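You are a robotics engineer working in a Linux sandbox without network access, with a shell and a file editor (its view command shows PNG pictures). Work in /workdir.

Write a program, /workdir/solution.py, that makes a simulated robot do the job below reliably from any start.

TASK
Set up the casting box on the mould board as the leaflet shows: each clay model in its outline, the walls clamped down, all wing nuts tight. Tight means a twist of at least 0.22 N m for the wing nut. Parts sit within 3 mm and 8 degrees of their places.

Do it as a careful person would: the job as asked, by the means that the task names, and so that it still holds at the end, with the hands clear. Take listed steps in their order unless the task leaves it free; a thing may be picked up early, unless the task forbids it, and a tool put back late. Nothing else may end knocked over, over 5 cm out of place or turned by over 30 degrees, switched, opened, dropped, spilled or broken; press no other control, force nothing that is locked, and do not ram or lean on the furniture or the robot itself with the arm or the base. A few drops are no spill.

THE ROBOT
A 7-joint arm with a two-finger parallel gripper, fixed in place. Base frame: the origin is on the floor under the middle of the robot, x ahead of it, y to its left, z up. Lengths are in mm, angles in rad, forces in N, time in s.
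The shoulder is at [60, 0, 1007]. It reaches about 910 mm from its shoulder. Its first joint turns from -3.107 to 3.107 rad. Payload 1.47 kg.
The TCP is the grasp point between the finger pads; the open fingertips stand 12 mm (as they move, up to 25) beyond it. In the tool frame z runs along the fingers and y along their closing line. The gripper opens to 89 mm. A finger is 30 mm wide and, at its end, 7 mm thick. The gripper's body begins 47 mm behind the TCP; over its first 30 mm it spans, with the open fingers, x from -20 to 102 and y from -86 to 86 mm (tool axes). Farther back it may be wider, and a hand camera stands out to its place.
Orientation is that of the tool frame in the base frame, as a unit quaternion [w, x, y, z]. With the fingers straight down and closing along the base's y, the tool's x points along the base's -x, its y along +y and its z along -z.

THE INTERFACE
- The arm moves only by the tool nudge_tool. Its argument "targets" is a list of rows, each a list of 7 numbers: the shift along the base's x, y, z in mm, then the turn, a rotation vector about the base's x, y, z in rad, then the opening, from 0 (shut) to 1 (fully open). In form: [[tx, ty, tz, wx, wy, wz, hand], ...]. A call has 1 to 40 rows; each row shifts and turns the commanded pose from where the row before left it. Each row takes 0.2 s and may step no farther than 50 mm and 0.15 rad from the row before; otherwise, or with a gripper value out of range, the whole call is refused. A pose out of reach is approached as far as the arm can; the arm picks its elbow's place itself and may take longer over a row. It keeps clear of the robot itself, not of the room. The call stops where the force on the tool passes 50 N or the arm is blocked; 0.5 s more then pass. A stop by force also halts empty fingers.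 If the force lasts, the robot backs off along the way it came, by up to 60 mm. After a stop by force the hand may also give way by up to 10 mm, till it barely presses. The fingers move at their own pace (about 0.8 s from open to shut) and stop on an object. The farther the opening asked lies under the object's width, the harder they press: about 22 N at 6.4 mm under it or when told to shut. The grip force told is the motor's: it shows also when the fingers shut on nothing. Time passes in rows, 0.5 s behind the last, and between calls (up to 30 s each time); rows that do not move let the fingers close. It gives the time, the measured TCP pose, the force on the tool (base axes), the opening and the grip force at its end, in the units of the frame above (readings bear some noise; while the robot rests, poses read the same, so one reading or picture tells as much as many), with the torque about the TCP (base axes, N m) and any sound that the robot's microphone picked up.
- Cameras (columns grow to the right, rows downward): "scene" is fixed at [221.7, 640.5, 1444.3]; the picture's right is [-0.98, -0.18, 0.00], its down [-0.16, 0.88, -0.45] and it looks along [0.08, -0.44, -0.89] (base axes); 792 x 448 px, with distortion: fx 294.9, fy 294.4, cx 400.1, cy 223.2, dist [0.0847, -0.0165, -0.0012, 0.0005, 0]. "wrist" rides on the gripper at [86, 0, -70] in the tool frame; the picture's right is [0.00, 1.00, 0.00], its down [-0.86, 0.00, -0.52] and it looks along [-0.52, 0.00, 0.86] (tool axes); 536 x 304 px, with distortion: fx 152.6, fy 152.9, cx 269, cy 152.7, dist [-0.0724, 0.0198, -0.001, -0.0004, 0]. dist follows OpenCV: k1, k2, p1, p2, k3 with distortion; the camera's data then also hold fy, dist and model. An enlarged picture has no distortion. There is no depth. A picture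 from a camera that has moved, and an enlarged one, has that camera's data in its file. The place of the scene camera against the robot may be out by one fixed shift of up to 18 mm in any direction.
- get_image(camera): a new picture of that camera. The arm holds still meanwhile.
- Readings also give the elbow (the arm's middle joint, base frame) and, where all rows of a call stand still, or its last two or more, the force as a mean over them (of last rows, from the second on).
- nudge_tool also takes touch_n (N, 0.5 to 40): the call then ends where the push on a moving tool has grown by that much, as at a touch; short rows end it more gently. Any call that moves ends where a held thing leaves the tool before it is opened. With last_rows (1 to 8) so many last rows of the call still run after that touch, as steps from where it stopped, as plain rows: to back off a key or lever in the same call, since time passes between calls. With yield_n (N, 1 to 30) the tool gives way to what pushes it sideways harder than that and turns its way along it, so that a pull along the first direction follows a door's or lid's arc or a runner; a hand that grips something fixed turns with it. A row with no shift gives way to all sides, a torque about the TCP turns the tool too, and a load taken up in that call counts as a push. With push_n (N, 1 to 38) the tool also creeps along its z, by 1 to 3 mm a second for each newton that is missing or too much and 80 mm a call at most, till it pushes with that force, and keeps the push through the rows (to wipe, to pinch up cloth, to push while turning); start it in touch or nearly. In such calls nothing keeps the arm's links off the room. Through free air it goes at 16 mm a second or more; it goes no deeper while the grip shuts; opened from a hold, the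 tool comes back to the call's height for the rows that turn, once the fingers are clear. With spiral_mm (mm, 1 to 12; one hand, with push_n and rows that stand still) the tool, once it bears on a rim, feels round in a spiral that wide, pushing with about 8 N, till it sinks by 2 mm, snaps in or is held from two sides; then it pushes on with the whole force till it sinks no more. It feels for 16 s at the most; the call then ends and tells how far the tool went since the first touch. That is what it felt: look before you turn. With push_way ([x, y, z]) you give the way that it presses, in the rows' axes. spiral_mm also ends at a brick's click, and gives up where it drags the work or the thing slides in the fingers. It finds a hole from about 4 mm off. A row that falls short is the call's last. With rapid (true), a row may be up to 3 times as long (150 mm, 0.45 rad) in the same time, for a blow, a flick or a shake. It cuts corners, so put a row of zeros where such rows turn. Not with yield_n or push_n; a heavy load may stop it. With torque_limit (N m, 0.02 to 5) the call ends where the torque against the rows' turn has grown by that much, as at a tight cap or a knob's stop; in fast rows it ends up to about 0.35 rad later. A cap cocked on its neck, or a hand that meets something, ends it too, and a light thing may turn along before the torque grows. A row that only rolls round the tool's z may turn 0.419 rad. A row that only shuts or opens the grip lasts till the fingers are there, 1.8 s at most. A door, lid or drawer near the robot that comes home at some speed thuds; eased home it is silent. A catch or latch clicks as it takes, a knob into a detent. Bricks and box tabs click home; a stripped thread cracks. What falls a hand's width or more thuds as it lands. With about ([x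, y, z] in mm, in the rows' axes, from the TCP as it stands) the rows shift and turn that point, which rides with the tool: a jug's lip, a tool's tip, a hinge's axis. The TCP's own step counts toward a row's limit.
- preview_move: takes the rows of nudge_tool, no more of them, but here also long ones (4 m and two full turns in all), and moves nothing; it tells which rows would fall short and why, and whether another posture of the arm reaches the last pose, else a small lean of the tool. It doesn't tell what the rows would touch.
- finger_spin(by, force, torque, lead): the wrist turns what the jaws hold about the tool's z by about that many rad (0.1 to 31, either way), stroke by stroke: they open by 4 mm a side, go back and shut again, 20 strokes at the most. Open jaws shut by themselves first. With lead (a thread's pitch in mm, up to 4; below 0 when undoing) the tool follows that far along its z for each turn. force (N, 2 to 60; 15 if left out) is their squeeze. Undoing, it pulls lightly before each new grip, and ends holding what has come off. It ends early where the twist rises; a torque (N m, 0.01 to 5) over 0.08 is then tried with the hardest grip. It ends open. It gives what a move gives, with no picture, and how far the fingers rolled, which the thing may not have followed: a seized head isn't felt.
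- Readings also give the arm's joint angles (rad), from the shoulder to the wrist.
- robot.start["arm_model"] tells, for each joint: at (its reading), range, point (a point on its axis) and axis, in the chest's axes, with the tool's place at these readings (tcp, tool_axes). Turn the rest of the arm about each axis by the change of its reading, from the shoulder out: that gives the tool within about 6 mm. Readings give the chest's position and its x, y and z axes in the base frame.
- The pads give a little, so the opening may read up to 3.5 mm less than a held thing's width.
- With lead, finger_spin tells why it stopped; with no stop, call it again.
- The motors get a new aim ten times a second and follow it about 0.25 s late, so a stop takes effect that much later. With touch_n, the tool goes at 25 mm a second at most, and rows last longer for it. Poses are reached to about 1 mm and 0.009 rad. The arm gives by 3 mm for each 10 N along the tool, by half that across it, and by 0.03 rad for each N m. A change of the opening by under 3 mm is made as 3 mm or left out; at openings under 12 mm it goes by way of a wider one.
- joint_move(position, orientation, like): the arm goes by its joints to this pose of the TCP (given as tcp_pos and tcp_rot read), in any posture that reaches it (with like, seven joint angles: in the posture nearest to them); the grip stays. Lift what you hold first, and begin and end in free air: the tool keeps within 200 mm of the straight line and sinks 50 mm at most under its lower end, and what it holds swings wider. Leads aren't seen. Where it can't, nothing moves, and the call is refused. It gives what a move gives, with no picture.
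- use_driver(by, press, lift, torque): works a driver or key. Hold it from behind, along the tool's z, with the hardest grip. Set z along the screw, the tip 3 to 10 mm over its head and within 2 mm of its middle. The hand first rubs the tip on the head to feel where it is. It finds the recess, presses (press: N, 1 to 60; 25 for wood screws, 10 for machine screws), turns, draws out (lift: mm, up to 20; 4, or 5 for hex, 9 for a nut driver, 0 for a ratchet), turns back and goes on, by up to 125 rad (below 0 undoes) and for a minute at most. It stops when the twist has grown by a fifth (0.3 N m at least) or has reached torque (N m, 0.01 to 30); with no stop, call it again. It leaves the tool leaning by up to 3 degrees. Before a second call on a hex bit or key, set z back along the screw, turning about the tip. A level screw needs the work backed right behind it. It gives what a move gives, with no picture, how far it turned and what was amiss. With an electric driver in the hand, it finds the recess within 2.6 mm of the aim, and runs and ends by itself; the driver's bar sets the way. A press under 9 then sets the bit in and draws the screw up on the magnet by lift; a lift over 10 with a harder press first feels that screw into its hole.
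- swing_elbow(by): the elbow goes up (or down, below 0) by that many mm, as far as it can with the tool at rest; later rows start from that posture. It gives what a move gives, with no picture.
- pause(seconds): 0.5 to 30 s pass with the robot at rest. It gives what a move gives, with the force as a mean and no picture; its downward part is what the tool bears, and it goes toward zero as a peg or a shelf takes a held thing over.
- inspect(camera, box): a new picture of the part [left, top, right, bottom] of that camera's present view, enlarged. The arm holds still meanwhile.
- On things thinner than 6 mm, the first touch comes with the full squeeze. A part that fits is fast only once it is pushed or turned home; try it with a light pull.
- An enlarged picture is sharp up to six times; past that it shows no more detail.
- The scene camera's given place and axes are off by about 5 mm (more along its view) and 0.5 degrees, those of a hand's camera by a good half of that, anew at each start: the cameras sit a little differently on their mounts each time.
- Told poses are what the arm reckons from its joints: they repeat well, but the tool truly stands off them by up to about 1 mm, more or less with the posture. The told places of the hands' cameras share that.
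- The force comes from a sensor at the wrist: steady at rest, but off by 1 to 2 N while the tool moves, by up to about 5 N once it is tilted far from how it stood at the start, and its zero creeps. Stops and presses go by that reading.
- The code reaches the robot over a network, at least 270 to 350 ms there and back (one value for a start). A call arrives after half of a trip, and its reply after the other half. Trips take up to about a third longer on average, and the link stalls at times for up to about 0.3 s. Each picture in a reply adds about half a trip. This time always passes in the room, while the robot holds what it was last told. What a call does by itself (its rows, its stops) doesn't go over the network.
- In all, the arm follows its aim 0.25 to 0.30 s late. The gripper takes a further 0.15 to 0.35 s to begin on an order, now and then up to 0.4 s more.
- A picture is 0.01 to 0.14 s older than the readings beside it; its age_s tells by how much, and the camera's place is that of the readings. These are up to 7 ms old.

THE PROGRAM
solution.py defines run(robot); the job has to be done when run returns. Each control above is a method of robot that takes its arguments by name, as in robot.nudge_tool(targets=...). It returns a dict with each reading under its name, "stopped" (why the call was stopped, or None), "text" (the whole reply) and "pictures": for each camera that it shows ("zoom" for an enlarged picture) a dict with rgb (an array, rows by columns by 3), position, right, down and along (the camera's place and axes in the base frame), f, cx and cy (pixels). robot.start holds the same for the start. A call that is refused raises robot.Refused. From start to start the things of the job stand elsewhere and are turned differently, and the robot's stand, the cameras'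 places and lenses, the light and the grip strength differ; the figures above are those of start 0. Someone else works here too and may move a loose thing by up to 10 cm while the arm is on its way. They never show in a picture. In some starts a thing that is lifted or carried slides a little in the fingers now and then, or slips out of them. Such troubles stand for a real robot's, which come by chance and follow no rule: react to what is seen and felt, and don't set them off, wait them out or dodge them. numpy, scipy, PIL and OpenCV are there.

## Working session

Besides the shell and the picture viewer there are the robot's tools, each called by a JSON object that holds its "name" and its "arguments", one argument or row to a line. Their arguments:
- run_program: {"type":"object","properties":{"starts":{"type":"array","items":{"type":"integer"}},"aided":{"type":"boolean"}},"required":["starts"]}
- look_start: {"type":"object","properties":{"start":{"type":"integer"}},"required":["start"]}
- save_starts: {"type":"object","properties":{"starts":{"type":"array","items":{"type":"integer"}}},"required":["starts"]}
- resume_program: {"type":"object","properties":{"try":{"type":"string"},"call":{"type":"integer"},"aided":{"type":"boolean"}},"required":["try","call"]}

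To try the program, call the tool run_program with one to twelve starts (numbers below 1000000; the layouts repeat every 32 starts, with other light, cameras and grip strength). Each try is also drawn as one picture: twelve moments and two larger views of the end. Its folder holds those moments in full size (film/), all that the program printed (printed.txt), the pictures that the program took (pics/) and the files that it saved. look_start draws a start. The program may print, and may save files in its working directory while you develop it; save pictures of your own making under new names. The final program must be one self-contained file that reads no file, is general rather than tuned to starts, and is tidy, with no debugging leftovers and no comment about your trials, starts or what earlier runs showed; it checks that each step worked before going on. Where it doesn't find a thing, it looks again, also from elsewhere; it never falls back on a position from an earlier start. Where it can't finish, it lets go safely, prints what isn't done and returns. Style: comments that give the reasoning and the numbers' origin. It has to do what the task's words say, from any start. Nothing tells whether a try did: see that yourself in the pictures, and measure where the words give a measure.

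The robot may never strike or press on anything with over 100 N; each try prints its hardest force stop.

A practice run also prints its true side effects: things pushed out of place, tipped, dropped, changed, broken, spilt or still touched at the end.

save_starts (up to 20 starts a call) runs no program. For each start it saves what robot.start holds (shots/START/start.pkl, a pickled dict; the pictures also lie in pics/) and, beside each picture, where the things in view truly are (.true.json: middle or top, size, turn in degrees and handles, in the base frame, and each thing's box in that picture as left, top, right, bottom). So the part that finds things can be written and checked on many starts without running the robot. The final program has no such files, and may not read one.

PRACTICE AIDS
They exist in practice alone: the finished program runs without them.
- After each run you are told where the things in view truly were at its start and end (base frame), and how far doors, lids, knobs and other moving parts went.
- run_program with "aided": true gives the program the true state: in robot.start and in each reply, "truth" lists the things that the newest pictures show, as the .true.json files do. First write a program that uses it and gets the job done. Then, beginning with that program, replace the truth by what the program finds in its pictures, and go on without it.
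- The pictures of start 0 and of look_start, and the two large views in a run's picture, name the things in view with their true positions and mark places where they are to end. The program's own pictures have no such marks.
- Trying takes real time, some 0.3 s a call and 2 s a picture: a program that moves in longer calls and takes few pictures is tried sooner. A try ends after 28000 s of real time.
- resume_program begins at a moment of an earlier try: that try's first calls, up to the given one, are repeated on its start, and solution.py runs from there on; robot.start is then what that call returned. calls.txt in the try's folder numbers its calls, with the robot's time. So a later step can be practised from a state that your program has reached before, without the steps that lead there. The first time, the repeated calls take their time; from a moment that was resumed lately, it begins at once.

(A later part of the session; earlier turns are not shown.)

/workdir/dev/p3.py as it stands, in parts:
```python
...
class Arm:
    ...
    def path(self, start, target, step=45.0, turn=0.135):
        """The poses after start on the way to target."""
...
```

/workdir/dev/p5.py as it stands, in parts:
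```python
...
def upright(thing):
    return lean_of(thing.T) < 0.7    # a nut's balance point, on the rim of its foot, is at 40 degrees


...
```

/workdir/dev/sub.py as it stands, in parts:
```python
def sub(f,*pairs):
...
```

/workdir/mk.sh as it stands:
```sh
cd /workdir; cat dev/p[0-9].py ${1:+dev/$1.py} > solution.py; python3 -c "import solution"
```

```bash
cd /workdir && cat dev/p8.py
```

```text
# ---------------------------------------------------------------------------
# Taking things and putting them in their places.
# ---------------------------------------------------------------------------
# How far above its place a part first meets what takes it (a model meets its pegs).
ENTRY = {"long wall": GROOVE_DEPTH, "short wall": WALL_HEIGHT, "bar": STUD_TOP - WALL_TOP,
         "washer": STUD_TOP - WALL_TOP - BAR_THICK, "nut": 10.5, **dict.fromkeys(MODELS, 11.0)}
# In how many turns about the vertical a part fits its place.
SYMMETRY = {**dict.fromkeys(MODELS, 1), "leaf": 2, "long wall": 2, "short wall": 2, "bar": 2, "washer": 8, "nut": 24}
# Leans of the hand about its closing line and across it, the safest first. Across, one finger stands
# higher than the other: by 5 to 8 mm for the last ones, which is all that the low parts allow.
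LEANS = ((0, 0), (0.2, 0), (0.35, 0), (0.5, 0), (0, 0.14), (0.35, 0.14), (0.55, 0.14), (0.7, 0.2))


class Fitter(Finder):
    def choose(self, thing, grasps, goals=()):
        """The best free grasp, and the best of the goals for it, or None."""
        whole = self.bench.heights(6)
        maps = [(self.bench.heights(margin, thing), margin, cost)
                for margin, cost in ((7, 0), (4, 0.7), (2, 2), (0.5, 5))]

        def trouble(grasp, T, gap):
            fingers = apply(T, finger_points(round(grasp.width), round(gap)))
            cost = next((cost for heights, margin, cost in maps
                         if margin >= grasp.margin and heights.room(fingers) > 0.3), np.inf)
            if cost == np.inf or whole.room(self.hand_points(T, gap)) < 4:
                return np.inf
            in_reach = self.reaches(T) and self.reaches(shifted(T, UP * 50))
            return cost + 0.3 * abs(self.arm.polar(T)[3]) if in_reach else np.inf

        for grasp in grasps:    # what has failed three times isn't tried again
            misses = sum(map(grasp.is_like, thing.bad_grasps))
            grasp.cost += 5 * misses if misses < 3 else np.inf
        least, best = np.inf, None
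        for grasp in sorted(grasps, key=lambda grasp: grasp.cost):
            cost = grasp.cost + trouble(grasp, grasp.T, grasp.gap) if grasp.cost < least else np.inf
            for goal in (goals or [None]) if cost < least else []:
                total = cost + (trouble(grasp, goal @ inv(grasp.hold), grasp.width + 8) if goals else 0)
                if total < least:
                    least, best = total, (grasp, goal)
        return best

    def goals(self, kind):
        """The poses in which a part may be let go in the first open place of its kind."""
        place = self.bench.board @ next(place for place in KIT[kind] if not self.bench.part_at(kind, place))
        turns = np.linspace(0, 2 * np.pi, SYMMETRY[kind], endpoint=False)
        return [place @ flat(0, 0, THREAD_START * (kind == "nut"), turn) for turn in turns]

    def plan(self, thing):
        """The grasp for a thing's next step and the pose that it leads to (none for a lying thing), or None."""
        if thing.askew:
            return None
        if not upright(thing):
            return self.choose(thing, tipping_grasps(thing))
        return self.choose(thing, placing_grasps(thing), self.goals(thing.kind))

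    def pick(self, thing, grasp):
        arm = self.arm
        thing.bad_grasps.append(grasp.T)    # until it has held
        arm.set_gap(grasp.gap)
        if arm.radius(grasp.T[:3, 3]) > 700:    # a stop on the way puts the elbow right, for the full reach
            self.go_to_view(thing.centre, 210, arm.polar(grasp.T)[3])
        fingers = apply(grasp.T, finger_points(round(grasp.width), round(grasp.gap)))
        depth = (apply(thing.T, thing.shape.vertices) @ grasp.way).max() - (fingers @ grasp.way).min()
        self.travel(shifted(grasp.T, grasp.way * (depth + 12)))
        if self.lower(grasp.T, 3.5, 4, grasp.way) > 2.5:
            raise Failed(f"a finger met something on the way down to the {thing.kind}")
        self.lift(thing, grasp)
        thing.bad_grasps.clear()

    def lift(self, thing, grasp):
        arm = self.arm
        arm.set_gap(0)
        self.width = arm.gap
        if not grasp.least < self.width < grasp.width + 4:
            arm.set_gap(grasp.gap)
            raise Failed(f"the jaws shut to {self.width:.0f} mm, the {thing.kind} measures {grasp.width:.0f}")
        self.held, self.hold = thing, grasp.hold
        thing.askew = thing.askew or self.width < grasp.width - 4    # it has turned as the jaws shut
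        self.rise(30)

    def release(self, play=4.0, rise=60.0):
        self.held = None
        self.arm.set_gap(self.arm.gap + 2 * play)
        if rise:
            self.rise(rise)

    def grounded(self, T):
        """The tool pose T, raised or lowered until the held thing or a finger touches the table."""
        points = np.vstack([apply(self.hold, self.held.shape.vertices), finger_points(round(self.width))])
        return shifted(T, UP * (self.bench.table - apply(T, points)[:, 2].min()))

    def free_spots(self, poses_at, margin):
        """Tool poses with the held thing on the table and a margin away from all else, the nearest first.

        poses_at(point) gives the tool poses to try with the TCP over a point.
        """
        arm, bench, shape = self.arm, self.bench, self.held.shape
        wide, near = bench.heights(margin, self.held), bench.heights(10, self.held)
        spots = [arm.cartesian([bearing, radius, bench.table + 60, 0, 0, 0])[:3, 3]
                 for radius in range(380, 661, 20) for bearing in np.arange(-1.5, 2.4, 0.05)]
        for spot in sorted(spots, key=lambda spot: np.linalg.norm(spot - arm.T[:3, 3])):
            for T in poses_at(spot) if wide.room(spot[None]) > 59 and bench.on_table([spot], 10) else []:
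                T = self.grounded(T)
                if (wide.room(apply(T @ self.hold, shape.point)) > -1 and near.room(self.hand_points(T, 60)) > 4
                        and bench.on_table(box(shape.vertices, T @ self.hold, 0), 10)):
                    yield T

    def go_to_spot(self, poses_at, above):
        """Travels to above(T) for a free spot T, if possible one from which the held thing can make its next step."""
        thing = self.held

        def spots():    # with room to topple, or for the fingers on any side, or just free
            for margin in (55, 32, 10)[not thing.askew:]:
                yield from itertools.islice(self.free_spots(poses_at, margin), 300)

        def promising(T):
            thing.let_go(T @ self.hold, self.bench.table)
            planned = self.plan(thing)
            # The wrist keeps 0.5 rad in hand, as the thing won't lie just as planned.
            return planned and abs(self.arm.polar(planned[0].T)[3]) < WRIST_LIMIT - 0.5

        best = [] if thing.askew else itertools.islice(filter(promising, spots()), 3)
        for T in itertools.chain(best, itertools.islice(spots(), 0, None, 25)):
            with contextlib.suppress(NoWay):
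                self.travel(above(T))
                return T
        raise Failed(f"there is no free spot for the {thing.kind}")

    def put_down(self, T, play, rise):
        """From just above T, lowers the held thing until the table takes it, and lets it go."""
        early = self.lower(shifted(T, -UP * 25), 1.5, 2.5) - 25
        if early > RELIEF + 2 and not self.held.askew:
            # Either something lies there, or the thing hangs lower than thought: another spot will tell.
            self.bench.clutter.append((self.held.shape, self.held.T))
            self.hold = inv(self.arm.T) @ shifted(self.held.T, -UP * early)
            raise Failed(f"the {self.held.kind} touched down too early")
        if abs(self.arm.aim[2, 1]) > 0.1:    # the lower finger sinks as it opens
            self.rise(play * abs(self.arm.aim[2, 1]))
        self.held.let_go(self.held.T, self.bench.table)
        self.release(play, rise)

    def righted(self):
        """The tool's turn that brings the held thing toward its nearest rest, leaning by 35 degrees at most."""
        tool = pose(turn=rotvec(self.arm.T))
        if not self.held.askew:
            return tool
        turn = righting(self.held.kind, tool @ self.hold)
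        turns = (pose(turn=share * turn) @ tool for share in np.linspace(1, 0, 20))
        return next((T for T in turns if -T[2, 2] > np.cos(0.61)), tool)

    def set_aside(self):
        """Puts the held thing down where the upright hand reaches it easily."""
        arm, askew, tool = self.arm, self.held.askew, self.righted()

        def poses_at(spot):
            swing = arm.polar(flat(*spot) @ FINGERS_DOWN)[0] - arm.polar(arm.T)[0]
            turns = sorted(np.arange(-3, 3, 0.5), key=abs)
            return filter(self.reaches, (flat(*spot, swing + turn) @ tool for turn in turns))

        toppling = np.linalg.norm(righting(self.held.kind, tool @ self.hold)) > 0.5 and abs(tool[2, 1]) > 0.4
        self.put_down(self.go_to_spot(poses_at, lambda T: shifted(T, UP * (40 if askew else 25))), 7, 0)
        if toppling:    # the lower finger gets out from under it, and the upper one pushes it over
            self.move(shifted(arm.aim, -25 * unit(arm.aim[:3, 2] * (1, 1, 0))), 5)
        elif askew:    # going straight up, a leaning finger would push it back
            self.move(arm.aim @ pose(-UP * 30))
        self.rise(60)

    def fetch(self, thing, grasps=fetching_grasps):
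        """Moves a thing from where it can't be taken properly, leaning the hand as little as its reach needs."""
        for along, across in LEANS:
            if across and on_edge(thing) and not thing.askew:    # it would be tilted, and topple when let go
                break
            best = self.choose(thing, grasps(thing, along, across))
            if best:
                best[0].least = 3.0    # any hold will do for this
                self.pick(thing, best[0])
                self.set_aside()
                return True
        return False

    def pushes(self, thing):
        """Free ways to push a thing with the back of a shut finger, as (first tool pose, shift); the plainest first."""
        bench, points, fingers = self.bench, apply(thing.T, thing.shape.point), finger_points(0)
        whole, others = bench.heights(6), bench.heights(1, thing)
        for (along, across), length, turn in itertools.product(
                ((0, 0), (0.25, 0), (0, 0.3), (0.4, 0.4), (0, 0.6)), (45, 75, 105), np.radians(range(0, 360, 15))):
            line = flat(*thing.centre, yaw_of(bench.board) + turn)
            # The finger, 7 mm thick, comes down 13 mm behind the thing and ends 2 mm above the table.
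            x, y, _ = apply(inv(line), points).T
            back = y[np.abs(x) < 30].min() - 20
            way = np.linspace(0, length + 13, 12)[:, None] * line[:3, 1]
            middles = thing.centre + way * length / (length + 13)
            # It may graze what it lies against, so only its inner four fifths need a free way.
            if (others.room((0.8 * (points - thing.centre) + middles[:, None]).reshape(-1, 3)) < -1
                    or not bench.on_table(middles[-1:], 5)):
                continue
            for lean, half in itertools.product(both_ways(along, across), (0, np.pi)):
                T = line @ flat(0, back, 0, half) @ FINGERS_DOWN @ pose(turn=(*lean, 0)) @ pose(-UP * tip_length(0))
                T = shifted(T, UP * (thing.foot + 2 - apply(T, fingers)[:, 2].min()))
                if all(self.reaches(shifted(T, shift)) for shift in (way[0], way[-1], UP * 50)):
                    for start in (shifted(T, offset * line[:3, 0]) for offset in (0, 8, -8, 14, -14)):
                        if all(others.room(apply(start, fingers) + shift) > 0.3
                               and whole.room(self.hand_points(start, 0) + shift) > 4 for shift in way):
                            yield start, way[-1]
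                            break

    def shove(self, thing):
        """Pushes a thing along the table to where the jaws can take it; says whether there was a way."""
        arm = self.arm
        for T, shift in self.pushes(thing):
            start, thing.T = thing.T, shifted(thing.T, shift - 13 * unit(shift))
            if any(self.choose(thing, fetching_grasps(thing, *lean)) for lean in LEANS[:4]):
                end, thing.T = thing.T, start
                arm.set_gap(0)
                self.travel(shifted(T, UP * 40))
                if self.lower(T, 3.5, 4) > 2.5:
                    raise Failed(f"a finger met something behind the {thing.kind}")
                arm.rows([np.r_[shift / 30, 0, 0, 0]] * 30 + [STILL] * 2, touch_n=6)
                thing.T = end
                self.move(shifted(arm.aim, -5 * unit(shift)))
                self.rise(50)
                return True
            thing.T = start
        return False

    def make_way(self, thing):
        """Gets a thing, or else a neighbour that hems it in, onto a free spot."""
        if not thing.askew and (self.fetch(thing) or not on_edge(thing) and self.shove(thing)):
            return
        if self.fetch(thing, rough_grasps):
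            return
        thing.bad_grasps.append(np.eye(4))    # no grasp at all counts as a miss, too
        for other in sorted(self.bench.loose(), key=lambda t: np.linalg.norm(t.centre - thing.centre))[1:4]:
            apart = np.linalg.norm(apply(other.T, other.shape.point) - thing.centre, axis=1).min()
            close = apart < thing.shape.radius + 40
            if close and "wall" not in other.kind and self.locate(other) and self.fetch(other):
                return
        raise Failed(f"the {thing.kind} can't be taken where it lies")

    def stand_up(self, thing, grasp):
        """Tips a lying thing onto its foot: the hand leans over, in the arm's own plane, and lets it go on the table.

        The hand can't lean far enough for a nut whose axis dips, so that one is first laid level. A model that
        lies face down is first stood on its rim, where the jaws keep it from rolling while they take it anew.
        """
        angles = [NUT_DIP] if dipping(thing) else [np.radians(87) - WALL_HEAD_START] if thing.long else TIPPINGS
        twice = face_down(thing)
        self.pick(thing, grasp)

        def poses_at(spot):
            poses = [self.tool_pose(spot, 0, angle) for angle in angles] if self.arm.radius(spot) > 510 else []
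            return [T for T in poses if self.arm.posture(T) is not None]    # nearer in, the elbow would fold up

        tipped = self.go_to_spot(poses_at, lambda T: self.tool_pose(T[:3, 3] + UP * 100, 0))
        above = self.arm.aim
        if abs(self.arm.joints[2]) > 0.1:
            self.arm.straighten(above)
        try:
            self.move(shifted(tipped, UP * 100))
            self.move(shifted(tipped, UP * 12))
            if twice:
                self.put_down(tipped, 2, 5)
                grasp = tipping_grasps(thing)[0]
                grasp.least = MODEL_THICK    # it may have rolled a little
                self.move(grasp.T)
                self.lift(thing, grasp)
                tipped = self.grounded(tipped)
                self.move(shifted(tipped, UP * 20))
            self.put_down(tipped, min(7.5, (grasp.gap - grasp.width) / 2) if thing.long else 7.5, 0)
            if thing.long:    # a finger has to come out of the slot without rising against its end
                tipped = shifted(self.arm.aim, -20 * self.arm.aim[:3, 2] * (1, 1, 0.3))
                self.move(tipped, 5)
        finally:
            self.arm.move(shifted(tipped, UP * 100), 20)
            self.arm.move(above)

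    def measure_hold(self):
        """Finds how the held thing really sits in the jaws."""
        thing, tool = self.held, self.arm.T
        shape, axes, expected = thing.shape, tool[:3, :3], tool @ self.hold
        picture = self.look(box(shape.vertices, expected, 14))
        # The jaws square and centre a flat-sided thing; the rest is as the grasp left it.
        firm = (3, 0.3, 0.3, 0.004, 0.01, 0.003) if thing.long else (2.5, 1, 0.7, 0.02, 0.02, 0.1)
        fit = refine(shape, expected, [picture], firm, axes)
        # It may also have slid along the pads, or turned between them.
        pitches, yaws = (np.arange(-0.2, 0.21, 0.02), [0]) if thing.long else [np.arange(-0.3, 0.31, 0.1)] * 2
        pad = pose((0, 0, tip_length(self.width) - 6))
        poses = [tool @ pad @ pose(turn=(0, pitch, yaw)) @ inv(pad) @ self.hold for pitch in pitches for yaw in yaws]
        for guess in sweep(shape, poses, grid(axes[:, 0], axes[:, 2], 14, 8, 1), [picture], 0.7):
            slid = refine(shape, guess, [picture], np.multiply(firm, (1, 1, 4, 1, 4, 1)), axes)
            if slid.support > fit.support + 0.1:    # a wrong pose gains up to 0.08 by chance
                fit = slid
        if fit.support < 0.45:
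            raise Failed(f"the {thing.kind} doesn't sit in the jaws as it should")
        self.hold = inv(tool) @ fit.T
        return fit

    def take_anew(self, goal, hold):
        """Stands the held wall on the level surface beside its place, and takes it again with this hold.

        The camera sees a held wall edge on, and may miss that it has slid or tilted by a few mm.
        """
        outward = -np.sign(apply(inv(goal), self.bench.board[:3, 3])[1])
        T = goal @ flat(14, 13 * outward, ENTRY[self.held.kind])    # clear of the groove and of all slots
        self.travel(shifted(T @ inv(self.hold), UP * 25))
        self.lower(shifted(T @ inv(self.hold), -UP * 8), 2, 3)
        self.arm.set_gap(self.width + 6)
        self.hold = hold
        self.move(T @ inv(hold))
        self.arm.set_gap(0)

    def skirt_box(self, target):
        """Carries a small part to its stud's row round the box: if it fell in, the jaws might not get it out."""
        arm, board, heights = self.arm, self.bench.board, self.bench.heights(12, self.held)
        way = apply(inv(board), [T[:3, 3] for T in arm.path(arm.aim, target, 14)])
        if (np.abs(way[:, :2]) < (BOARD_HALF[0] + 20, GROOVE_Y + 20)).all(1).any():
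            (x, y, z), (goal_x, row, _) = way[[0, -1]]
            side = np.sign(x + goal_x) * (BOARD_HALF[0] + 40)
            for corner in [(side, y, z)] * bool(x / side < 1) + [(side, row, z)]:
                T = self.tool_pose(apply(board, corner), arm.polar(target)[3])
                T = shifted(T, UP * max(0, 12 - heights.room(self.moving_points(T))))
                if self.reaches(T):
                    with contextlib.suppress(NoWay):
                        self.travel(T)

    def seat(self, goal):
        """Lowers the held part into its place, which the height of the hand then tells.

        The fits leave under 1 mm of play, about what the arm is out by. So a part that lands on a rim is
        lifted and tried 0.9 to 1.7 mm aside, each time in a new direction (by the golden angle, 2.4 rad).
        """
        arm, thing, kind, first_hold = self.arm, self.held, self.held.kind, self.hold
        # A peg or a groove's rim holds a part up by 4 to 6 mm, the top of a stud by 10 mm or more.
        slack = 2.0 if kind in MODELS else 2.5 if "wall" in kind else 4.5
        if kind in ("washer", "nut"):
            self.skirt_box(goal @ inv(self.hold))
        for attempt in range(3):
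            if attempt and "wall" in kind:
                self.take_anew(goal, first_hold)
                self.rise(5)
            else:
                self.travel(shifted(goal @ inv(self.hold), UP * (ENTRY[kind] + (25 if thing.long else 12))))
            self.measure_hold()
            height = ENTRY[kind] + 5
            for probe in range(7):
                radius, angle = 0.9 * probe ** 0.35, 2.4 * (probe + 7 * attempt) - 0.8
                home = goal @ flat(radius * np.cos(angle), radius * np.sin(angle), 0) @ inv(self.hold)
                self.move(shifted(home, UP * height))
                for step, touch in ((2, 3), (1.5, 7)):
                    if height > 0.8:
                        height = self.lower(shifted(home, -UP * 4), step, touch) - 4
                if height <= slack:
                    return
                if height > ENTRY[kind] + 1.5 and not thing.long:
                    # It hangs lower than thought. A picture tells the direction to it well, but not the distance.
                    sight = self.hold[:3, 3] - self.mount[:3, 3]
                    self.hold, height = shifted(self.hold, sight * (height - ENTRY[kind]) / sight[2]), ENTRY[kind]
                self.rise(3)
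                height += 3
            self.rise(max(0, ENTRY[kind] + 12 - height))
        raise Failed(f"the {kind} doesn't go into its place")

    def sits(self, thing, picture=None):
        """Whether a part is seen at its pose, within 2.3 mm and 5 degrees, from here or from another side."""
        kind, screens = thing.kind, self.bench.screens(thing)
        for wrist in (None, 0.8, -0.8):
            if wrist:
                self.go_to_view(thing.centre, 210 if thing.long else 150, wrist)
            if wrist or not picture:
                picture = self.look(box(thing.shape.vertices, thing.T, 12))
            # A printed outline matches like its model. A seated model leaves at most 0.2 of the line bare.
            if kind in MODELS and (bare_share(picture, kind, self.bench.board) > 0.28
                                   or colour_share(picture, kind, thing.T, screens) < 0.8):
                continue
            fit = refine(thing.shape, thing.T, [picture], (3, 3, 0.2, 0.003, 0.003, 0.1), screens=screens)
            off = difference(fit.T, thing.T, np.eye(3))
            # A seated wall gets 0.88 or more; one that leans in its groove still matches by half.
            if fit.support > (0.7 if thing.long else 0.5) and np.linalg.norm(off[:3]) < 2.3 and abs(off[5]) < 0.09:
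                return True
        return False

    def clear_hand(self):
        """After any trouble: ends with the jaws empty and above the things."""
        if not self.held:
            self.arm.set_gap(self.arm.gap + 8)
        heights = self.bench.heights(2, self.held)
        self.rise(np.clip(25 - heights.room(self.moving_points(self.arm.T)), 0, 70))
        if self.held:
            self.set_aside()
```

```bash
cd /workdir && cat dev/p9.py; cat dev/dbg.py
```

```text
# ---------------------------------------------------------------------------
# The wing nuts, and the job as a whole.
# ---------------------------------------------------------------------------
SNUG, TIGHT = 0.15, 0.4    # N m; the job asks for 0.22, and the wrist's reading is good to 0.04
# How near to its place, in shifts and turns, a washer or nut has to be seen to count as being on its stud.
ARRIVED = dict.fromkeys(("washer", "nut"), (3, 3, 4, 0.1, 0.1, np.pi))
TWIST_RATE = 8.0    # N m for each rad that the hand turns against a seated nut (it feels like 6 to 10)


class Job(Fitter):
    clamped = False
    shaken = False    # whether there has been trouble since the last review

    def grip_nut(self, nut, way=1):
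        """The tool pose that takes a nut on its stud by the hub, with the wrist wound back for a turn this way."""
        return min((grasp.T for grasp in hub_grasps(nut)),
                   key=lambda T: (way * self.arm.polar(T)[3] + WRIST_LIMIT) % (2 * np.pi))

    def regrip(self, nut, way=1):
        """Opens past the wings, winds the wrist back and shuts again."""
        arm, T = self.arm, self.grip_nut(nut, way)
        back = arm.polar(arm.aim)[3] - arm.polar(T)[3]
        count = int(abs(back) / 0.4) + 1    # a row that only rolls may turn 0.419 rad
        steps = [STILL, difference(T @ flat(0, 0, 0, back), arm.aim, np.eye(3))]
        steps += [np.r_[0, 0, 0, 0, 0, back / count]] * count + [STILL] * 2
        arm.rows(steps + [STILL] * 2, [NUT_SPAN + 10] * len(steps) + [0] * 2)
        if arm.stopped or abs(arm.gap - 2 * NUT_HUB) > 4:
            raise Failed("the jaws didn't get hold of a nut on its stud")
        self.hold = inv(T) @ nut.T

    def turn_nut(self, nut, angle, pace, **options):
        """Turns the gripped nut down its thread (up, below 0), in strokes; says whether the twist stopped it."""
        arm, way = self.arm, np.sign(angle)
        while way * angle > 0.01:
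            stroke = min(way * angle, WRIST_LIMIT - way * arm.polar(arm.aim)[3])
            if stroke < min(way * angle, 1.0):
                self.regrip(nut, way)
                continue
            start, wrist = arm.aim @ self.hold, arm.polar(arm.aim)[3]
            turns = way * np.linspace(0, stroke, int(stroke / pace) + 2)[1:]
            arm.follow([start @ flat(0, 0, -PITCH * a / 2 / np.pi, -a) @ inv(self.hold) for a in turns], **options)
            done = arm.polar(arm.aim)[3] - wrist
            nut.T = nut.T @ flat(0, 0, -PITCH * done / 2 / np.pi, -done)
            if arm.stopped:
                return True
            angle -= done
        return False

    def reach_nut(self, nut):
        """Looks how a nut stands on its stud, and brings the open jaws down beside the flats of its wings."""
        self.arm.set_gap(NUT_SPAN + 10)
        self.travel(shifted(self.grip_nut(nut), UP * 32))
        picture, screens = self.look(box(nut.shape.vertices, nut.T, 14)), self.bench.screens(nut)
        poses = [nut.T @ flat(0, 0, 0, yaw) for yaw in np.arange(-1.6, 1.6, 0.08)]
        fit = max((refine(nut.shape, T, [picture], (0.4, 0.4, 2, 0.003, 0.003, 0.1), screens=screens)
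                   for T in sweep(nut.shape, poses, grid(UP, UP, 8, 0, 1), [picture], 0.7, screens)),
                  key=lambda fit: fit.support)
        if fit.support < 0.5:
            nut.T = nut.T @ flat(0, 0, 0, 1.0)    # so that the next look comes from another side
            raise Failed("a nut isn't seen on its stud")
        nut.T = flat(*nut.T[:2, 3], fit.T[2, 3], yaw_of(fit.T))
        if self.lower(self.grip_nut(nut), 4, 4) > 2.5:
            raise Failed("a finger met something beside a nut")

    def screw_on(self, place):
        """Starts a nut that rests on its stud's thread, and runs it down to 1 mm above its washer."""
        arm, nut, seat = self.arm, self.bench.part_at("nut", place), (self.bench.board @ place)[2, 3]
        self.reach_nut(nut)
        nut.T[2, 3] = min(nut.T[2, 3], seat + THREAD_START)
        for _ in range(6):
            self.regrip(nut)
            # The arm gives by 2.5 mm under 5 N: so much it presses while turning, and then pulls.
            arm.move(shifted(arm.aim, -UP * 2.5))
            self.turn_nut(nut, WRIST_LIMIT - arm.polar(arm.aim)[3], 0.14, torque_limit=SNUG)
            low = arm.T[2, 3]
            arm.move(shifted(arm.aim, UP * 5.5))
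            caught = arm.T[2, 3] - low < 1.5
            arm.move(shifted(arm.aim, UP * (low - arm.aim[2, 3])))
            nut.T[2, 3] = (arm.aim @ self.hold)[2, 3]
            if caught:
                self.turn_nut(nut, max(0, nut.T[2, 3] - seat - 1) / PITCH * 2 * np.pi, 0.4, torque_limit=SNUG)
                self.release(8)
                return True
        raise Failed("a nut doesn't take the thread")

    def tighten(self, place, twist, undo=0.0):
        """Turns a nut until it withstands a twist while the hand rests, and then back by undo.

        The jaws take the hub, and when that slips they come up against the flats of the wings.
        """
        arm, nut, seat = self.arm, self.bench.part_at("nut", place), (self.bench.board @ place)[2, 3]
        self.reach_nut(nut)
        zero = arm.torque[2]
        self.regrip(nut)
        for _ in range(120):    # the bar gives: the last 0.3 N m may take 2 rad
            felt = arm.torque[2] - zero
            if felt >= twist or nut.T[2, 3] < seat - 3:
                break
            if felt < 0.05 and not self.turn_nut(nut, np.pi, 0.1, torque_limit=0.13):
                continue
            # A stop lets the twist go again, so the rest is done in steps that can't overshoot by much.
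            self.turn_nut(nut, (twist + 0.1 - felt) / TWIST_RATE, 0.04)
        if felt < twist:
            raise Failed("a nut turns on without getting tight")
        if nut.T[2, 3] > seat + 3:    # a picture tells the height within 1.2 mm
            raise Failed("a nut has jammed above its washer")
        if undo:
            self.turn_nut(nut, -undo, 0.14)
        self.release(8)
        return True

    def clamp(self):
        """Tightens the two nuts of each bar by turns.

        A bar rocks on its wall: the first nut levers the far end up until the second nut stops it.
        So the first is eased again, by the 0.8 rad that the wings have between the jaws and 1 rad
        more, which lets the second bring the bar down level. The last round proves that all four hold.
        """
        places = KIT["nut"]
        for first, second in (places[::2], places[1::2]):
            self.persist(self.tighten, first, SNUG, 1.8)
            for place in (second, first):
                self.persist(self.tighten, place, TIGHT)
        for place in places[::-1]:
            self.persist(self.tighten, place, TIGHT)
        self.clamped = True

    def install(self, kind, place):
        """Takes a part one step toward its place; says whether it is there."""
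        if self.bench.part_at(kind, place):
            return True
        goals = self.goals(kind)
        thing = self.find(kind, goals[0][:3, 3])
        offs = np.abs([difference(thing.T, goal, np.eye(3)) for goal in goals])
        if not thing.askew and (offs < ARRIVED.get(kind, (1.5, 1.5, 1.5, 0.03, 0.03, 0.07))).all(1).any():
            thing.T, thing.placed = flat(*goals[0][:3, 3], yaw_of(thing.T)), True    # it has dropped into its place
            return True
        if self.shaken and not self.bench.on_board(thing) and not self.review():
            return False
        grasp, goal = self.plan(thing) or (None, None)
        if not grasp:
            self.make_way(thing)
        elif goal is None:
            self.stand_up(thing, grasp)
        else:
            self.pick(thing, grasp)
            self.seat(goal)
            thing.T = goal
            self.release(rise=100 if thing.long else 60)
            if not self.sits(thing):
                thing.askew = True
                raise Failed(f"the {kind} isn't seen in its place")
            thing.placed = True
        return thing.placed

    def persist(self, step, *arguments):
        """Repeats a step until it says that it is done, freeing the hand after any trouble."""
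        trouble = None
        for _ in range(20):
            try:
                if trouble:
                    self.clear_hand()
                    trouble = None
                if step(*arguments):
                    return
            except Failed as failure:
                trouble, self.shaken = failure, True
                print(f"Trying again: {trouble}.")
        raise trouble or Failed("a part can't be brought to where the hand can take it")

    def assemble(self, kinds):
        for kind in kinds:
            for place in KIT[kind]:
                self.persist(self.install, kind, place)
                if kind == "nut":
                    self.persist(self.screw_on, place)

    def review(self):
        """Says whether the parts that a knock can shift are still in their places; any that isn't is put back."""
        bench, self.shaken = self.bench, False
        locked = any(bench.part_at("short wall", place) for place in KIT["short wall"])
        parts = [(kind, place, bench.part_at(kind, place))
                 for kind in list(MODELS) + ["long wall"] * (not locked) for place in KIT[kind]]
        self.arm.set_gap(FULL_GAP)
        self.go_to_view(bench.board[:3, 3], 230, out=0.17)
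        picture = self.look(box(OUTLINES.point, bench.board, 12))
        strays = [(kind, place, part) for kind, place, part in parts
                  if part and not self.sits(part, None if part.long else picture)]
        for _, _, part in strays:
            part.placed, part.askew = False, True
        for kind, place, _ in strays:
            self.persist(self.install, kind, place)
        return not strays

    def run(self):
        self.find_board()
        for tiles in TILES:
            if self.missing():
                self.survey(tiles)
        self.assemble(MODELS)
        self.persist(self.review)
        self.assemble(KIT)
        self.clamp()
        self.persist(self.review)    # this also leaves the open hand well above the box

    def give_up(self, trouble):
        """Lets go safely and tells what is left to do."""
        left = ["everything"]
        if self.bench:
            with contextlib.suppress(Failed):
                self.clear_hand()
            if self.held:    # there was no way to a free spot: it goes down gently where it is
                with contextlib.suppress(Failed):
                    self.lower(flat(0, 0, self.bench.table), 4, 3)
                    self.release()
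            counts = {kind: sum(not self.bench.part_at(kind, place) for place in KIT[kind]) for kind in KIT}
            left = [f"placing {count} x {kind}" for kind, count in counts.items() if count]
            left += ["tightening the nuts"] * (not self.clamped)
        print(f"Stopped, because {trouble}. Not done: {', '.join(left) or 'the last check'}.")


def run(robot):
    job = Job(robot)
    try:
        job.run()
        print("The casting box is set up and clamped.")
    except Failed as trouble:
        job.give_up(trouble)


# ---- development trace ----
import pickle,time as _time,traceback
np.set_printoptions(precision=1,suppress=True,linewidth=220)
_S=dict(calls=0,t=0,shots=[],job=None,states={},depth=0)
class _Spy:
    def __init__(s,r): s.r=r;s.start=r.start;s.Refused=r.Refused
    def __getattr__(s,n):
        def f(**k):
            d=getattr(s.r,n)(**k);_S['calls']+=1;_S['t']=d.get('t',_S['t']);st=d.get('stopped');_S['truth']=d.get('truth')
            extra=[l for l in d['text'].split('\n') if any(w in l for w in('sound','heard','spiral','felt','short','reach','thud','crack','click'))]
            if n!='inspect' and (extra or (st and 'as much as was asked' not in st and 'by the amount asked' not in st) or 'push_n' in k): _log('  !',n,{a:b for a,b in k.items() if a!='targets'} if n=='nudge_tool' else '',(st or '')[:160],[e[:200] for e in extra if e[:30]!=(st or '')[:30]],'gap',d.get('finger_gap'),'F',d.get('force'))
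            return d
        return f
def _log(*a):
    with open('log.txt','a') as f: print('%4d %4.0f'%(_S['calls'],_S['t']),*a,file=f)
def _d(A,B,axes=np.eye(3)): return difference(A,B,axes)*[1,1,1,57.3,57.3,57.3]
def _state(j): return dict(c=j.correction,B=j.bench.board,things=[(t.kind,t.T.copy(),t.placed) for t in j.bench.things],rack=[T for _,T in j.bench.rack],ground=cv2.convexHull(j.bench.ground.astype(np.float32))[:,0],mount=j.mount,ceiling=j.ceiling,aim=j.arm.aim,hand=j.arm.hand,pictures={k:{a:b for a,b in v.items() if a!='rgb'} for k,v in j.pictures.items()})
def _wrap(name,after):
    f=getattr(Job,name)
    def g(s,*a,**k):
        pre=(s.hold,a[0].T.copy() if a and hasattr(a[0],'kind') else None);r=f(s,*a,**k);after(s,r,pre,*a,**k);return r
    setattr(Job,name,g)
_wrap('calibrate',lambda s,r,p,*a:_log('cal',s.correction[:3,3],np.degrees(rotvec(s.correction)).round(2).tolist(),s.bench.board[:3,3],'%.2f'%np.degrees(yaw_of(s.bench.board))))
_wrap('survey',lambda s,r,p,*a,**k:(_log('survey missing',s.missing()),_S['states'].setdefault('survey',_state(s))))
_wrap('locate',lambda s,r,p,t:_log('locate',t.kind,r,t.centre,'moved %.1f'%np.linalg.norm(t.T[:3,3]-p[1][:3,3]),'lean %.0f'%np.degrees(lean_of(t.T))+' ASKEW'*bool(t.askew),'merit',_S.pop('merit',None),'r %.0f'%s.arm.radius(t.centre)))
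_loc=Job.locate
def _locate(s,t):
    _S.setdefault('locates',[]).append((_S['calls'],s.bench.things.index(t),{k:v for k,v in _state(s).items() if k not in('pictures','ground')}));return _loc(s,t)
Job.locate=_locate
_exa=Job.examine
def _examine(s,t,spot):
    _S.setdefault('examines',[]).append((_S['calls'],s.bench.things.index(t),spot,{k:v for k,v in _state(s).items() if k not in('pictures','ground')}))
    _S['sups']=[];_S['cov']=None;r=_exa(s,t,spot)
    _log('  examine',spot.round(),r,'sups',_S['sups'],'cov',_S['cov']);return r
Job.examine=_examine
_cov=Patches.covered
def _covered(s,T):
    r=_cov(s,T);_S['cov']='%.2f'%r.mean() if len(r) else None;return r
Patches.covered=_covered
_wrap('pick',lambda s,r,p,t,g:_log('pick',t.kind,'w %.1f gap %.1f play %.1f'%(g.width,s.arm.gap,(g.gap-g.width)/2),'polar',s.arm.polar(g.T)[3:].round(2).tolist(),'J3 %.2f'%s.arm.joints[2]))
_wrap('measure_hold',lambda s,r,p:_log(' hold',_d(s.hold,p[0]),'sup %.2f'%r.support))
_wrap('lower',lambda s,r,p,T,st,to,*a:_log('  lower %.1f'%r,bool(s.arm.stopped),'err',_d(s.arm.T,s.arm.aim)[[0,1,5]].round(2).tolist()) if s.held else (_log('  lower(pick) %.1f'%r) if s.arm.stopped else None))
_wrap('seat',lambda s,r,p,g:_log(' seated',_d(s.arm.T@s.hold,g,g[:3,:3]),'F',s.arm.force))
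_wrap('sits',lambda s,r,p,t,*a:_log(' sits',t.kind,r,_S.get('fit')) if not (r and a) else None)
_wrap('review',lambda s,r,p:_log(' review',r))
_wrap('shove',lambda s,r,p,t:_log(' shove',t.kind,r,t.centre))
_wrap('take_anew',lambda s,r,p,*a:_log(' anew gap',s.arm.gap))
_wrap('set_aside',lambda s,r,p:_log(' aside',s.arm.T[:3,3]))
_wrap('stand_up',lambda s,r,p,n,g:_log(' stood',n.centre,s.arm.joints))
_wrap('screw_on',lambda s,r,p,pl:(_log('== screwed'),_S['states'].update({_S['calls']:_state(s)})))
_wrap('turn_nut',lambda s,r,p,n,a,pace,**k:_S.setdefault('tw',[]).append(('%.2f'%s.arm.torque[2] if abs(a)<1 else '|' if r else '~')) if k.get('torque_limit')!=SNUG else _log('  turn %.2f'%a,r,'z %.2f'%(n.T[2,3]-s.bench.board[2,3]-66),'tcp %.1f'%(s.arm.T[2,3]-s.bench.board[2,3]),'gap',s.arm.gap,'F',s.arm.force,'M %.2f'%s.arm.torque[2]))
_wrap('reach_nut',lambda s,r,p,n:_log('reach nut z %.2f'%(n.T[2,3]-s.bench.board[2,3]-66),_d(n.T,p[1]),'M %.2f'%s.arm.torque[2]))
_wrap('tighten',lambda s,r,p,pl,*a:(_log('== tight',a,'z %.2f'%(s.bench.part_at('nut',pl).T[2,3]-s.bench.board[2,3]-66),'twists',' '.join(_S.pop('tw',[]))),_S['states'].update({_S['calls']:_state(s)})))
def _inst(s,r,p,k,pl):
    if _S['calls'] not in _S['states']:
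        _S['states'][_S['calls']]=_state(s)
        if r: _log('== installed',k)
_wrap('install',_inst)
def _look(s,pic,p,pts): _S['shots'].append(dict(call=_S['calls'],jpg=cv2.imencode('.jpg',pic.rgb,[cv2.IMWRITE_JPEG_QUALITY,92,cv2.IMWRITE_JPEG_SAMPLING_FACTOR,cv2.IMWRITE_JPEG_SAMPLING_FACTOR_444])[1],truth=_S.get('truth'),f=pic.f,centre=pic.centre,told=pic.told,T=s.arm.T,gap=s.arm.gap,hold=s.hold if s.held else None,kind=s.held and s.held.kind))
_wrap('look',_look)
_find=Search.find
def _f(s,*a,**k):
    r=_find(s,*a,**k);_S['merit']=sorted(_S.get('merit',[])+[round(float(x[0]),2) for x in r])[::-1][:2];return r
Search.find=_f
_refine=refine
def refine(sh,T,*a,**k):
    r=_refine(sh,T,*a,**k)
    if len(a[0])>1: _S.setdefault('sups',[]).append('%.2f/%.0f'%(r.support,np.degrees(lean_of(r.T))))
    _S['fit']='%s sup %.2f'%(_d(r.T,T),r.support);return r
_F=Failed.__init__
def _fi(s,*a): _F(s,*a);_log('  FAILED',*a)
Failed.__init__=_fi
_run=run
def run(robot):
    try: _run(_Spy(robot))
    finally:
        _log('end, cpu %.0f'%_time.process_time());pickle.dump(dict(locates=_S.get('locates'),examines=_S.get('examines'),shots=_S['shots'],states=_S['states']),open('trace.pkl','wb'))
```

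```bash
cd /workdir && cat dev/sub.py && python3 - <<'E'
import sys; sys.path.insert(0,'dev')
from sub import sub
sub('p8','''        lies face down is first stood on its rim, where the jaws keep it from rolling while they take it anew.
        """''','''        lies face down is first stood on its rim, where the jaws keep it from rolling while they take it anew.
        A wall topples from 10 degrees on, so it is tipped to within 3 degrees of upright.
        """''')
E
sh mk.sh dbg; cp -r dev/bak5 /tmp/bak5; mkdir -p dev/bak6; cp dev/p?.py dev/bak6/; cat dev/fake.py; cat dev/ev.py
```

```text
def sub(f,*pairs):
    s=open(f'/workdir/dev/{f}.py').read()
    for a,b in zip(pairs[::2],pairs[1::2]):
        if isinstance(a,tuple):
            assert s.count(a[0])==1,(f,a,s.count(a[0]));i=s.index(a[0]);s=s[:i]+b+s[s.index(a[1],i):]
        else:
            assert s.count(a)==1,(f,a,s.count(a));s=s.replace(a,b)
    open(f'/workdir/dev/{f}.py','w').write(s)
"""python3 dev/fake.py a b : planning only, with a perfect robot, on mixed layouts"""
from tr import *
LAY=[]
for f in sorted(glob.glob('runs/*/trace.pkl')):
    if os.path.basename(os.path.dirname(f))>='028' and os.path.basename(os.path.dirname(f))<'032':
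        st=pickle.load(open(f,'rb'))['states'].get('survey')
        if st and len(st['things'])>=21:
            th=[(k,inv(st['B'])@T) for k,T,_ in st['things']]
            if not any(k=='tub' for k,_ in th): th.append(('tub',flat(401,379,-18)))
            LAY.append((f.split('/')[1],th,[inv(st['B'])@T for T in st['rack']]))
BO=pickle.load(open('dev/boards.pkl','rb'))
class FArm(Arm):
    want=None;n=0
    def call(s,c,**k):
        s.stopped=None
        if c=='joint_move': return
        T=s.aim
        for r in k['targets']:
            assert np.linalg.norm(r[:3])<=50 and np.linalg.norm(r[3:6])<=(0.419 if np.linalg.norm(r[3:5])<1e-3 and np.linalg.norm(r[:3])<2 else 0.15),r
            T=stepped(T,np.array(r[:6]),np.eye(3));s.n+=1
        s.T=T;s.gap=max(r[6]*FULL_GAP,s.want if r[6]==0 else 0)
class FJob(Job):
    def __init__(s,r):
        Job.__init__(s,r);s.arm=FArm(r);s.arm.joints[2]=0;s.log=[]
    def look(s,p): return None
    def find(s,k,n):
        s.last=s.bench.loose(k)[0];s.last=Job.find(s,k,n);return s.last
    def locate(s,t):
        wrist = wrap(s.arm.polar(t.T @ FINGERS_DOWN)[3] + np.pi / 2, np.pi) if t.long else 0.0
        s.go_to_view(t.centre,210 if t.long else 150,wrist);return True
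    def pick(s,t,g): s.arm.want=g.width;Job.pick(s,t,g)
    def set_aside(s): s.log.append('aside '+s.held.kind);Job.set_aside(s)
    def measure_hold(s): pass
    def shove(s,t): s.arm.want=0;r=Job.shove(s,t);s.log.append(f'shove {t.kind} {r}');return r
    def sits(s,*a): return True
    def lower(s,T,step,touch,*a):
        up={2.5:25,3:4,7:4}.get(touch,0);return Job.lower(s,shifted(T,UP*up),step,touch,*a)+up
    def screw_on(s,p):
        nut=s.bench.part_at('nut',p);s.arm.want=16;s.arm.set_gap(52);s.travel(shifted(s.grip_nut(nut),UP*32));s.lower(s.grip_nut(nut),4,4);s.regrip(nut);s.turn_nut(nut,33,.4);s.release(8);return True
    def tighten(s,p,*a):
        nut=s.bench.part_at('nut',p);s.arm.set_gap(52);s.travel(shifted(s.grip_nut(nut),UP*32));s.lower(s.grip_nut(nut),4,4);s.regrip(nut);s.turn_nut(nut,1,.4);s.release(8);return True
import builtins
builtins.print,_p=lambda *a,**k:None if str(a[0]).startswith('Trying') else _p(*a,**k),print
for i in (range(*map(int,sys.argv[1:3])) if sys.argv[1]!='-' else map(int,sys.argv[2:])):
    n=i%20;name,th,rack=LAY[(i*7+i//20)%len(LAY)]
    if i>=1000: name,th,rack=LAY[i-1000];n=int(name.split('start')[1])%32
    class R: pass
    r=R();r.start=pickle.load(open(f'shots/{n}/start.pkl','rb'));r.Refused=KeyError
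    j=FJob(r);B=BO[n][0];yaw=yaw_of(B)
    if np.cos(yaw+1.18)<0: yaw+=np.pi
    B=flat(*B[:2,3],758,yaw);j.bench=Bench(B,j.arm.shoulder);t0=time.time()
    try:
        j.arm.T=j.arm.aim=j.view_pose(B[:3,3],215,0,-.15 if j.reaches(j.view_pose(B[:3,3],215,0,-.15)) else 0)
        for x,y in TILES[0]+TILES[1]:
            try: j.go_to_view((B@flat(x,y,-18))[:3,3],300,out=.36)
            except NoWay: j.log.append(f'tile {x} {y}')
        for k,T in th: j.bench.things.append(Thing(k,B@T))
        j.bench.extend(apply(B,np.c_[rect(-600,600,-200,490),np.zeros(4)]))
        j.bench.rack=[(RACK,B@T) for T in rack]
        j.assemble(MODELS);j.persist(j.review);j.assemble(KIT);j.clamp();j.persist(j.review);res='ok'
    except Failed as e:
        t=j.last;res='FAILED '+str(e)+str((t.kind,round(j.arm.radius(t.centre)),apply(inv(B),t.centre).round().tolist(),round(np.degrees(yaw_of(inv(B)@t.T)))))
        h=j.bench.heights(1);im=cv2.cvtColor((255-((h.map-740)>1)*60-(h.map-740).clip(0,150)).astype(np.uint8),cv2.COLOR_GRAY2BGR)
        cv2.circle(im,tuple((t.centre[:2]-h.corner).astype(int)),30,(0,0,255),3);cv2.imwrite(f'/tmp/fail{i}.png',label(cv2.resize(im[400:1900,900:][::-1],None,fx=.3,fy=.3,interpolation=cv2.INTER_AREA),i))
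    print(i,n,name,res,j.log[:8],'rows',j.arm.n,'%.0fs'%(time.time()-t0),flush=True)
"""one line for each drop: what followed"""
import sys,re
for run in sys.argv[1:]:
    print('##',run);cur=None
    for l in open(f'runs/{run}/log.txt'):
        w=l.split()
        if len(w)<3 or not w[0].isdigit(): continue
        s=' '.join(w[2:]);s=re.sub(r'(\d)\.\d*([\], ])',r'\1\2',s) if 'CHAOS' in s or 'stray' in s or 'truth' in s else s
        if 'CHAOS drop' in s:
            if cur is None: cur=[w[0]]
            cur.append(re.sub(r'row \d+ at ','',s[11:]).replace('[ ','['))
        elif cur is None:
            if 'FAILED' in s: cur=[w[0],s[7:40]]
        elif s.startswith('locate'):
            m=re.search(r'locate (.*) (True|False) \[.* (\d+)\.\d* *\].*lean (\d+)( ASKEW)? merit (\[([\d.]+))?',s)
            if m[7]: cur.append('%s(z%s l%s%s m%s)'%(m[1][0],m[3],m[4],'A'*bool(m[5]),m[7]) if m[2]=='True' else 'NOTFOUND m'+m[7])
        elif s.startswith('truth') and 'A m' in cur[-1]: cur.append('<%s t%s>'%(s.split()[3],s.split()[4]))
        elif 'FAILED' in s and not ('slipped' in s and '[' in cur[-1]): cur.append('F:'+s[7:].replace('the ','')[:20])
        elif s.split()[0] in('aside','stood','shove','anew'): cur.append(s.split()[0]+'-'*('False' in s))
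        elif 'stray' in s: print(' '.join(cur),s);cur=None
        elif 'LOST' in s: cur.append('LOST')
        elif 'installed' in s: print(' '.join(cur),'OK');cur=None
    if cur: print(' '.join(cur))
```

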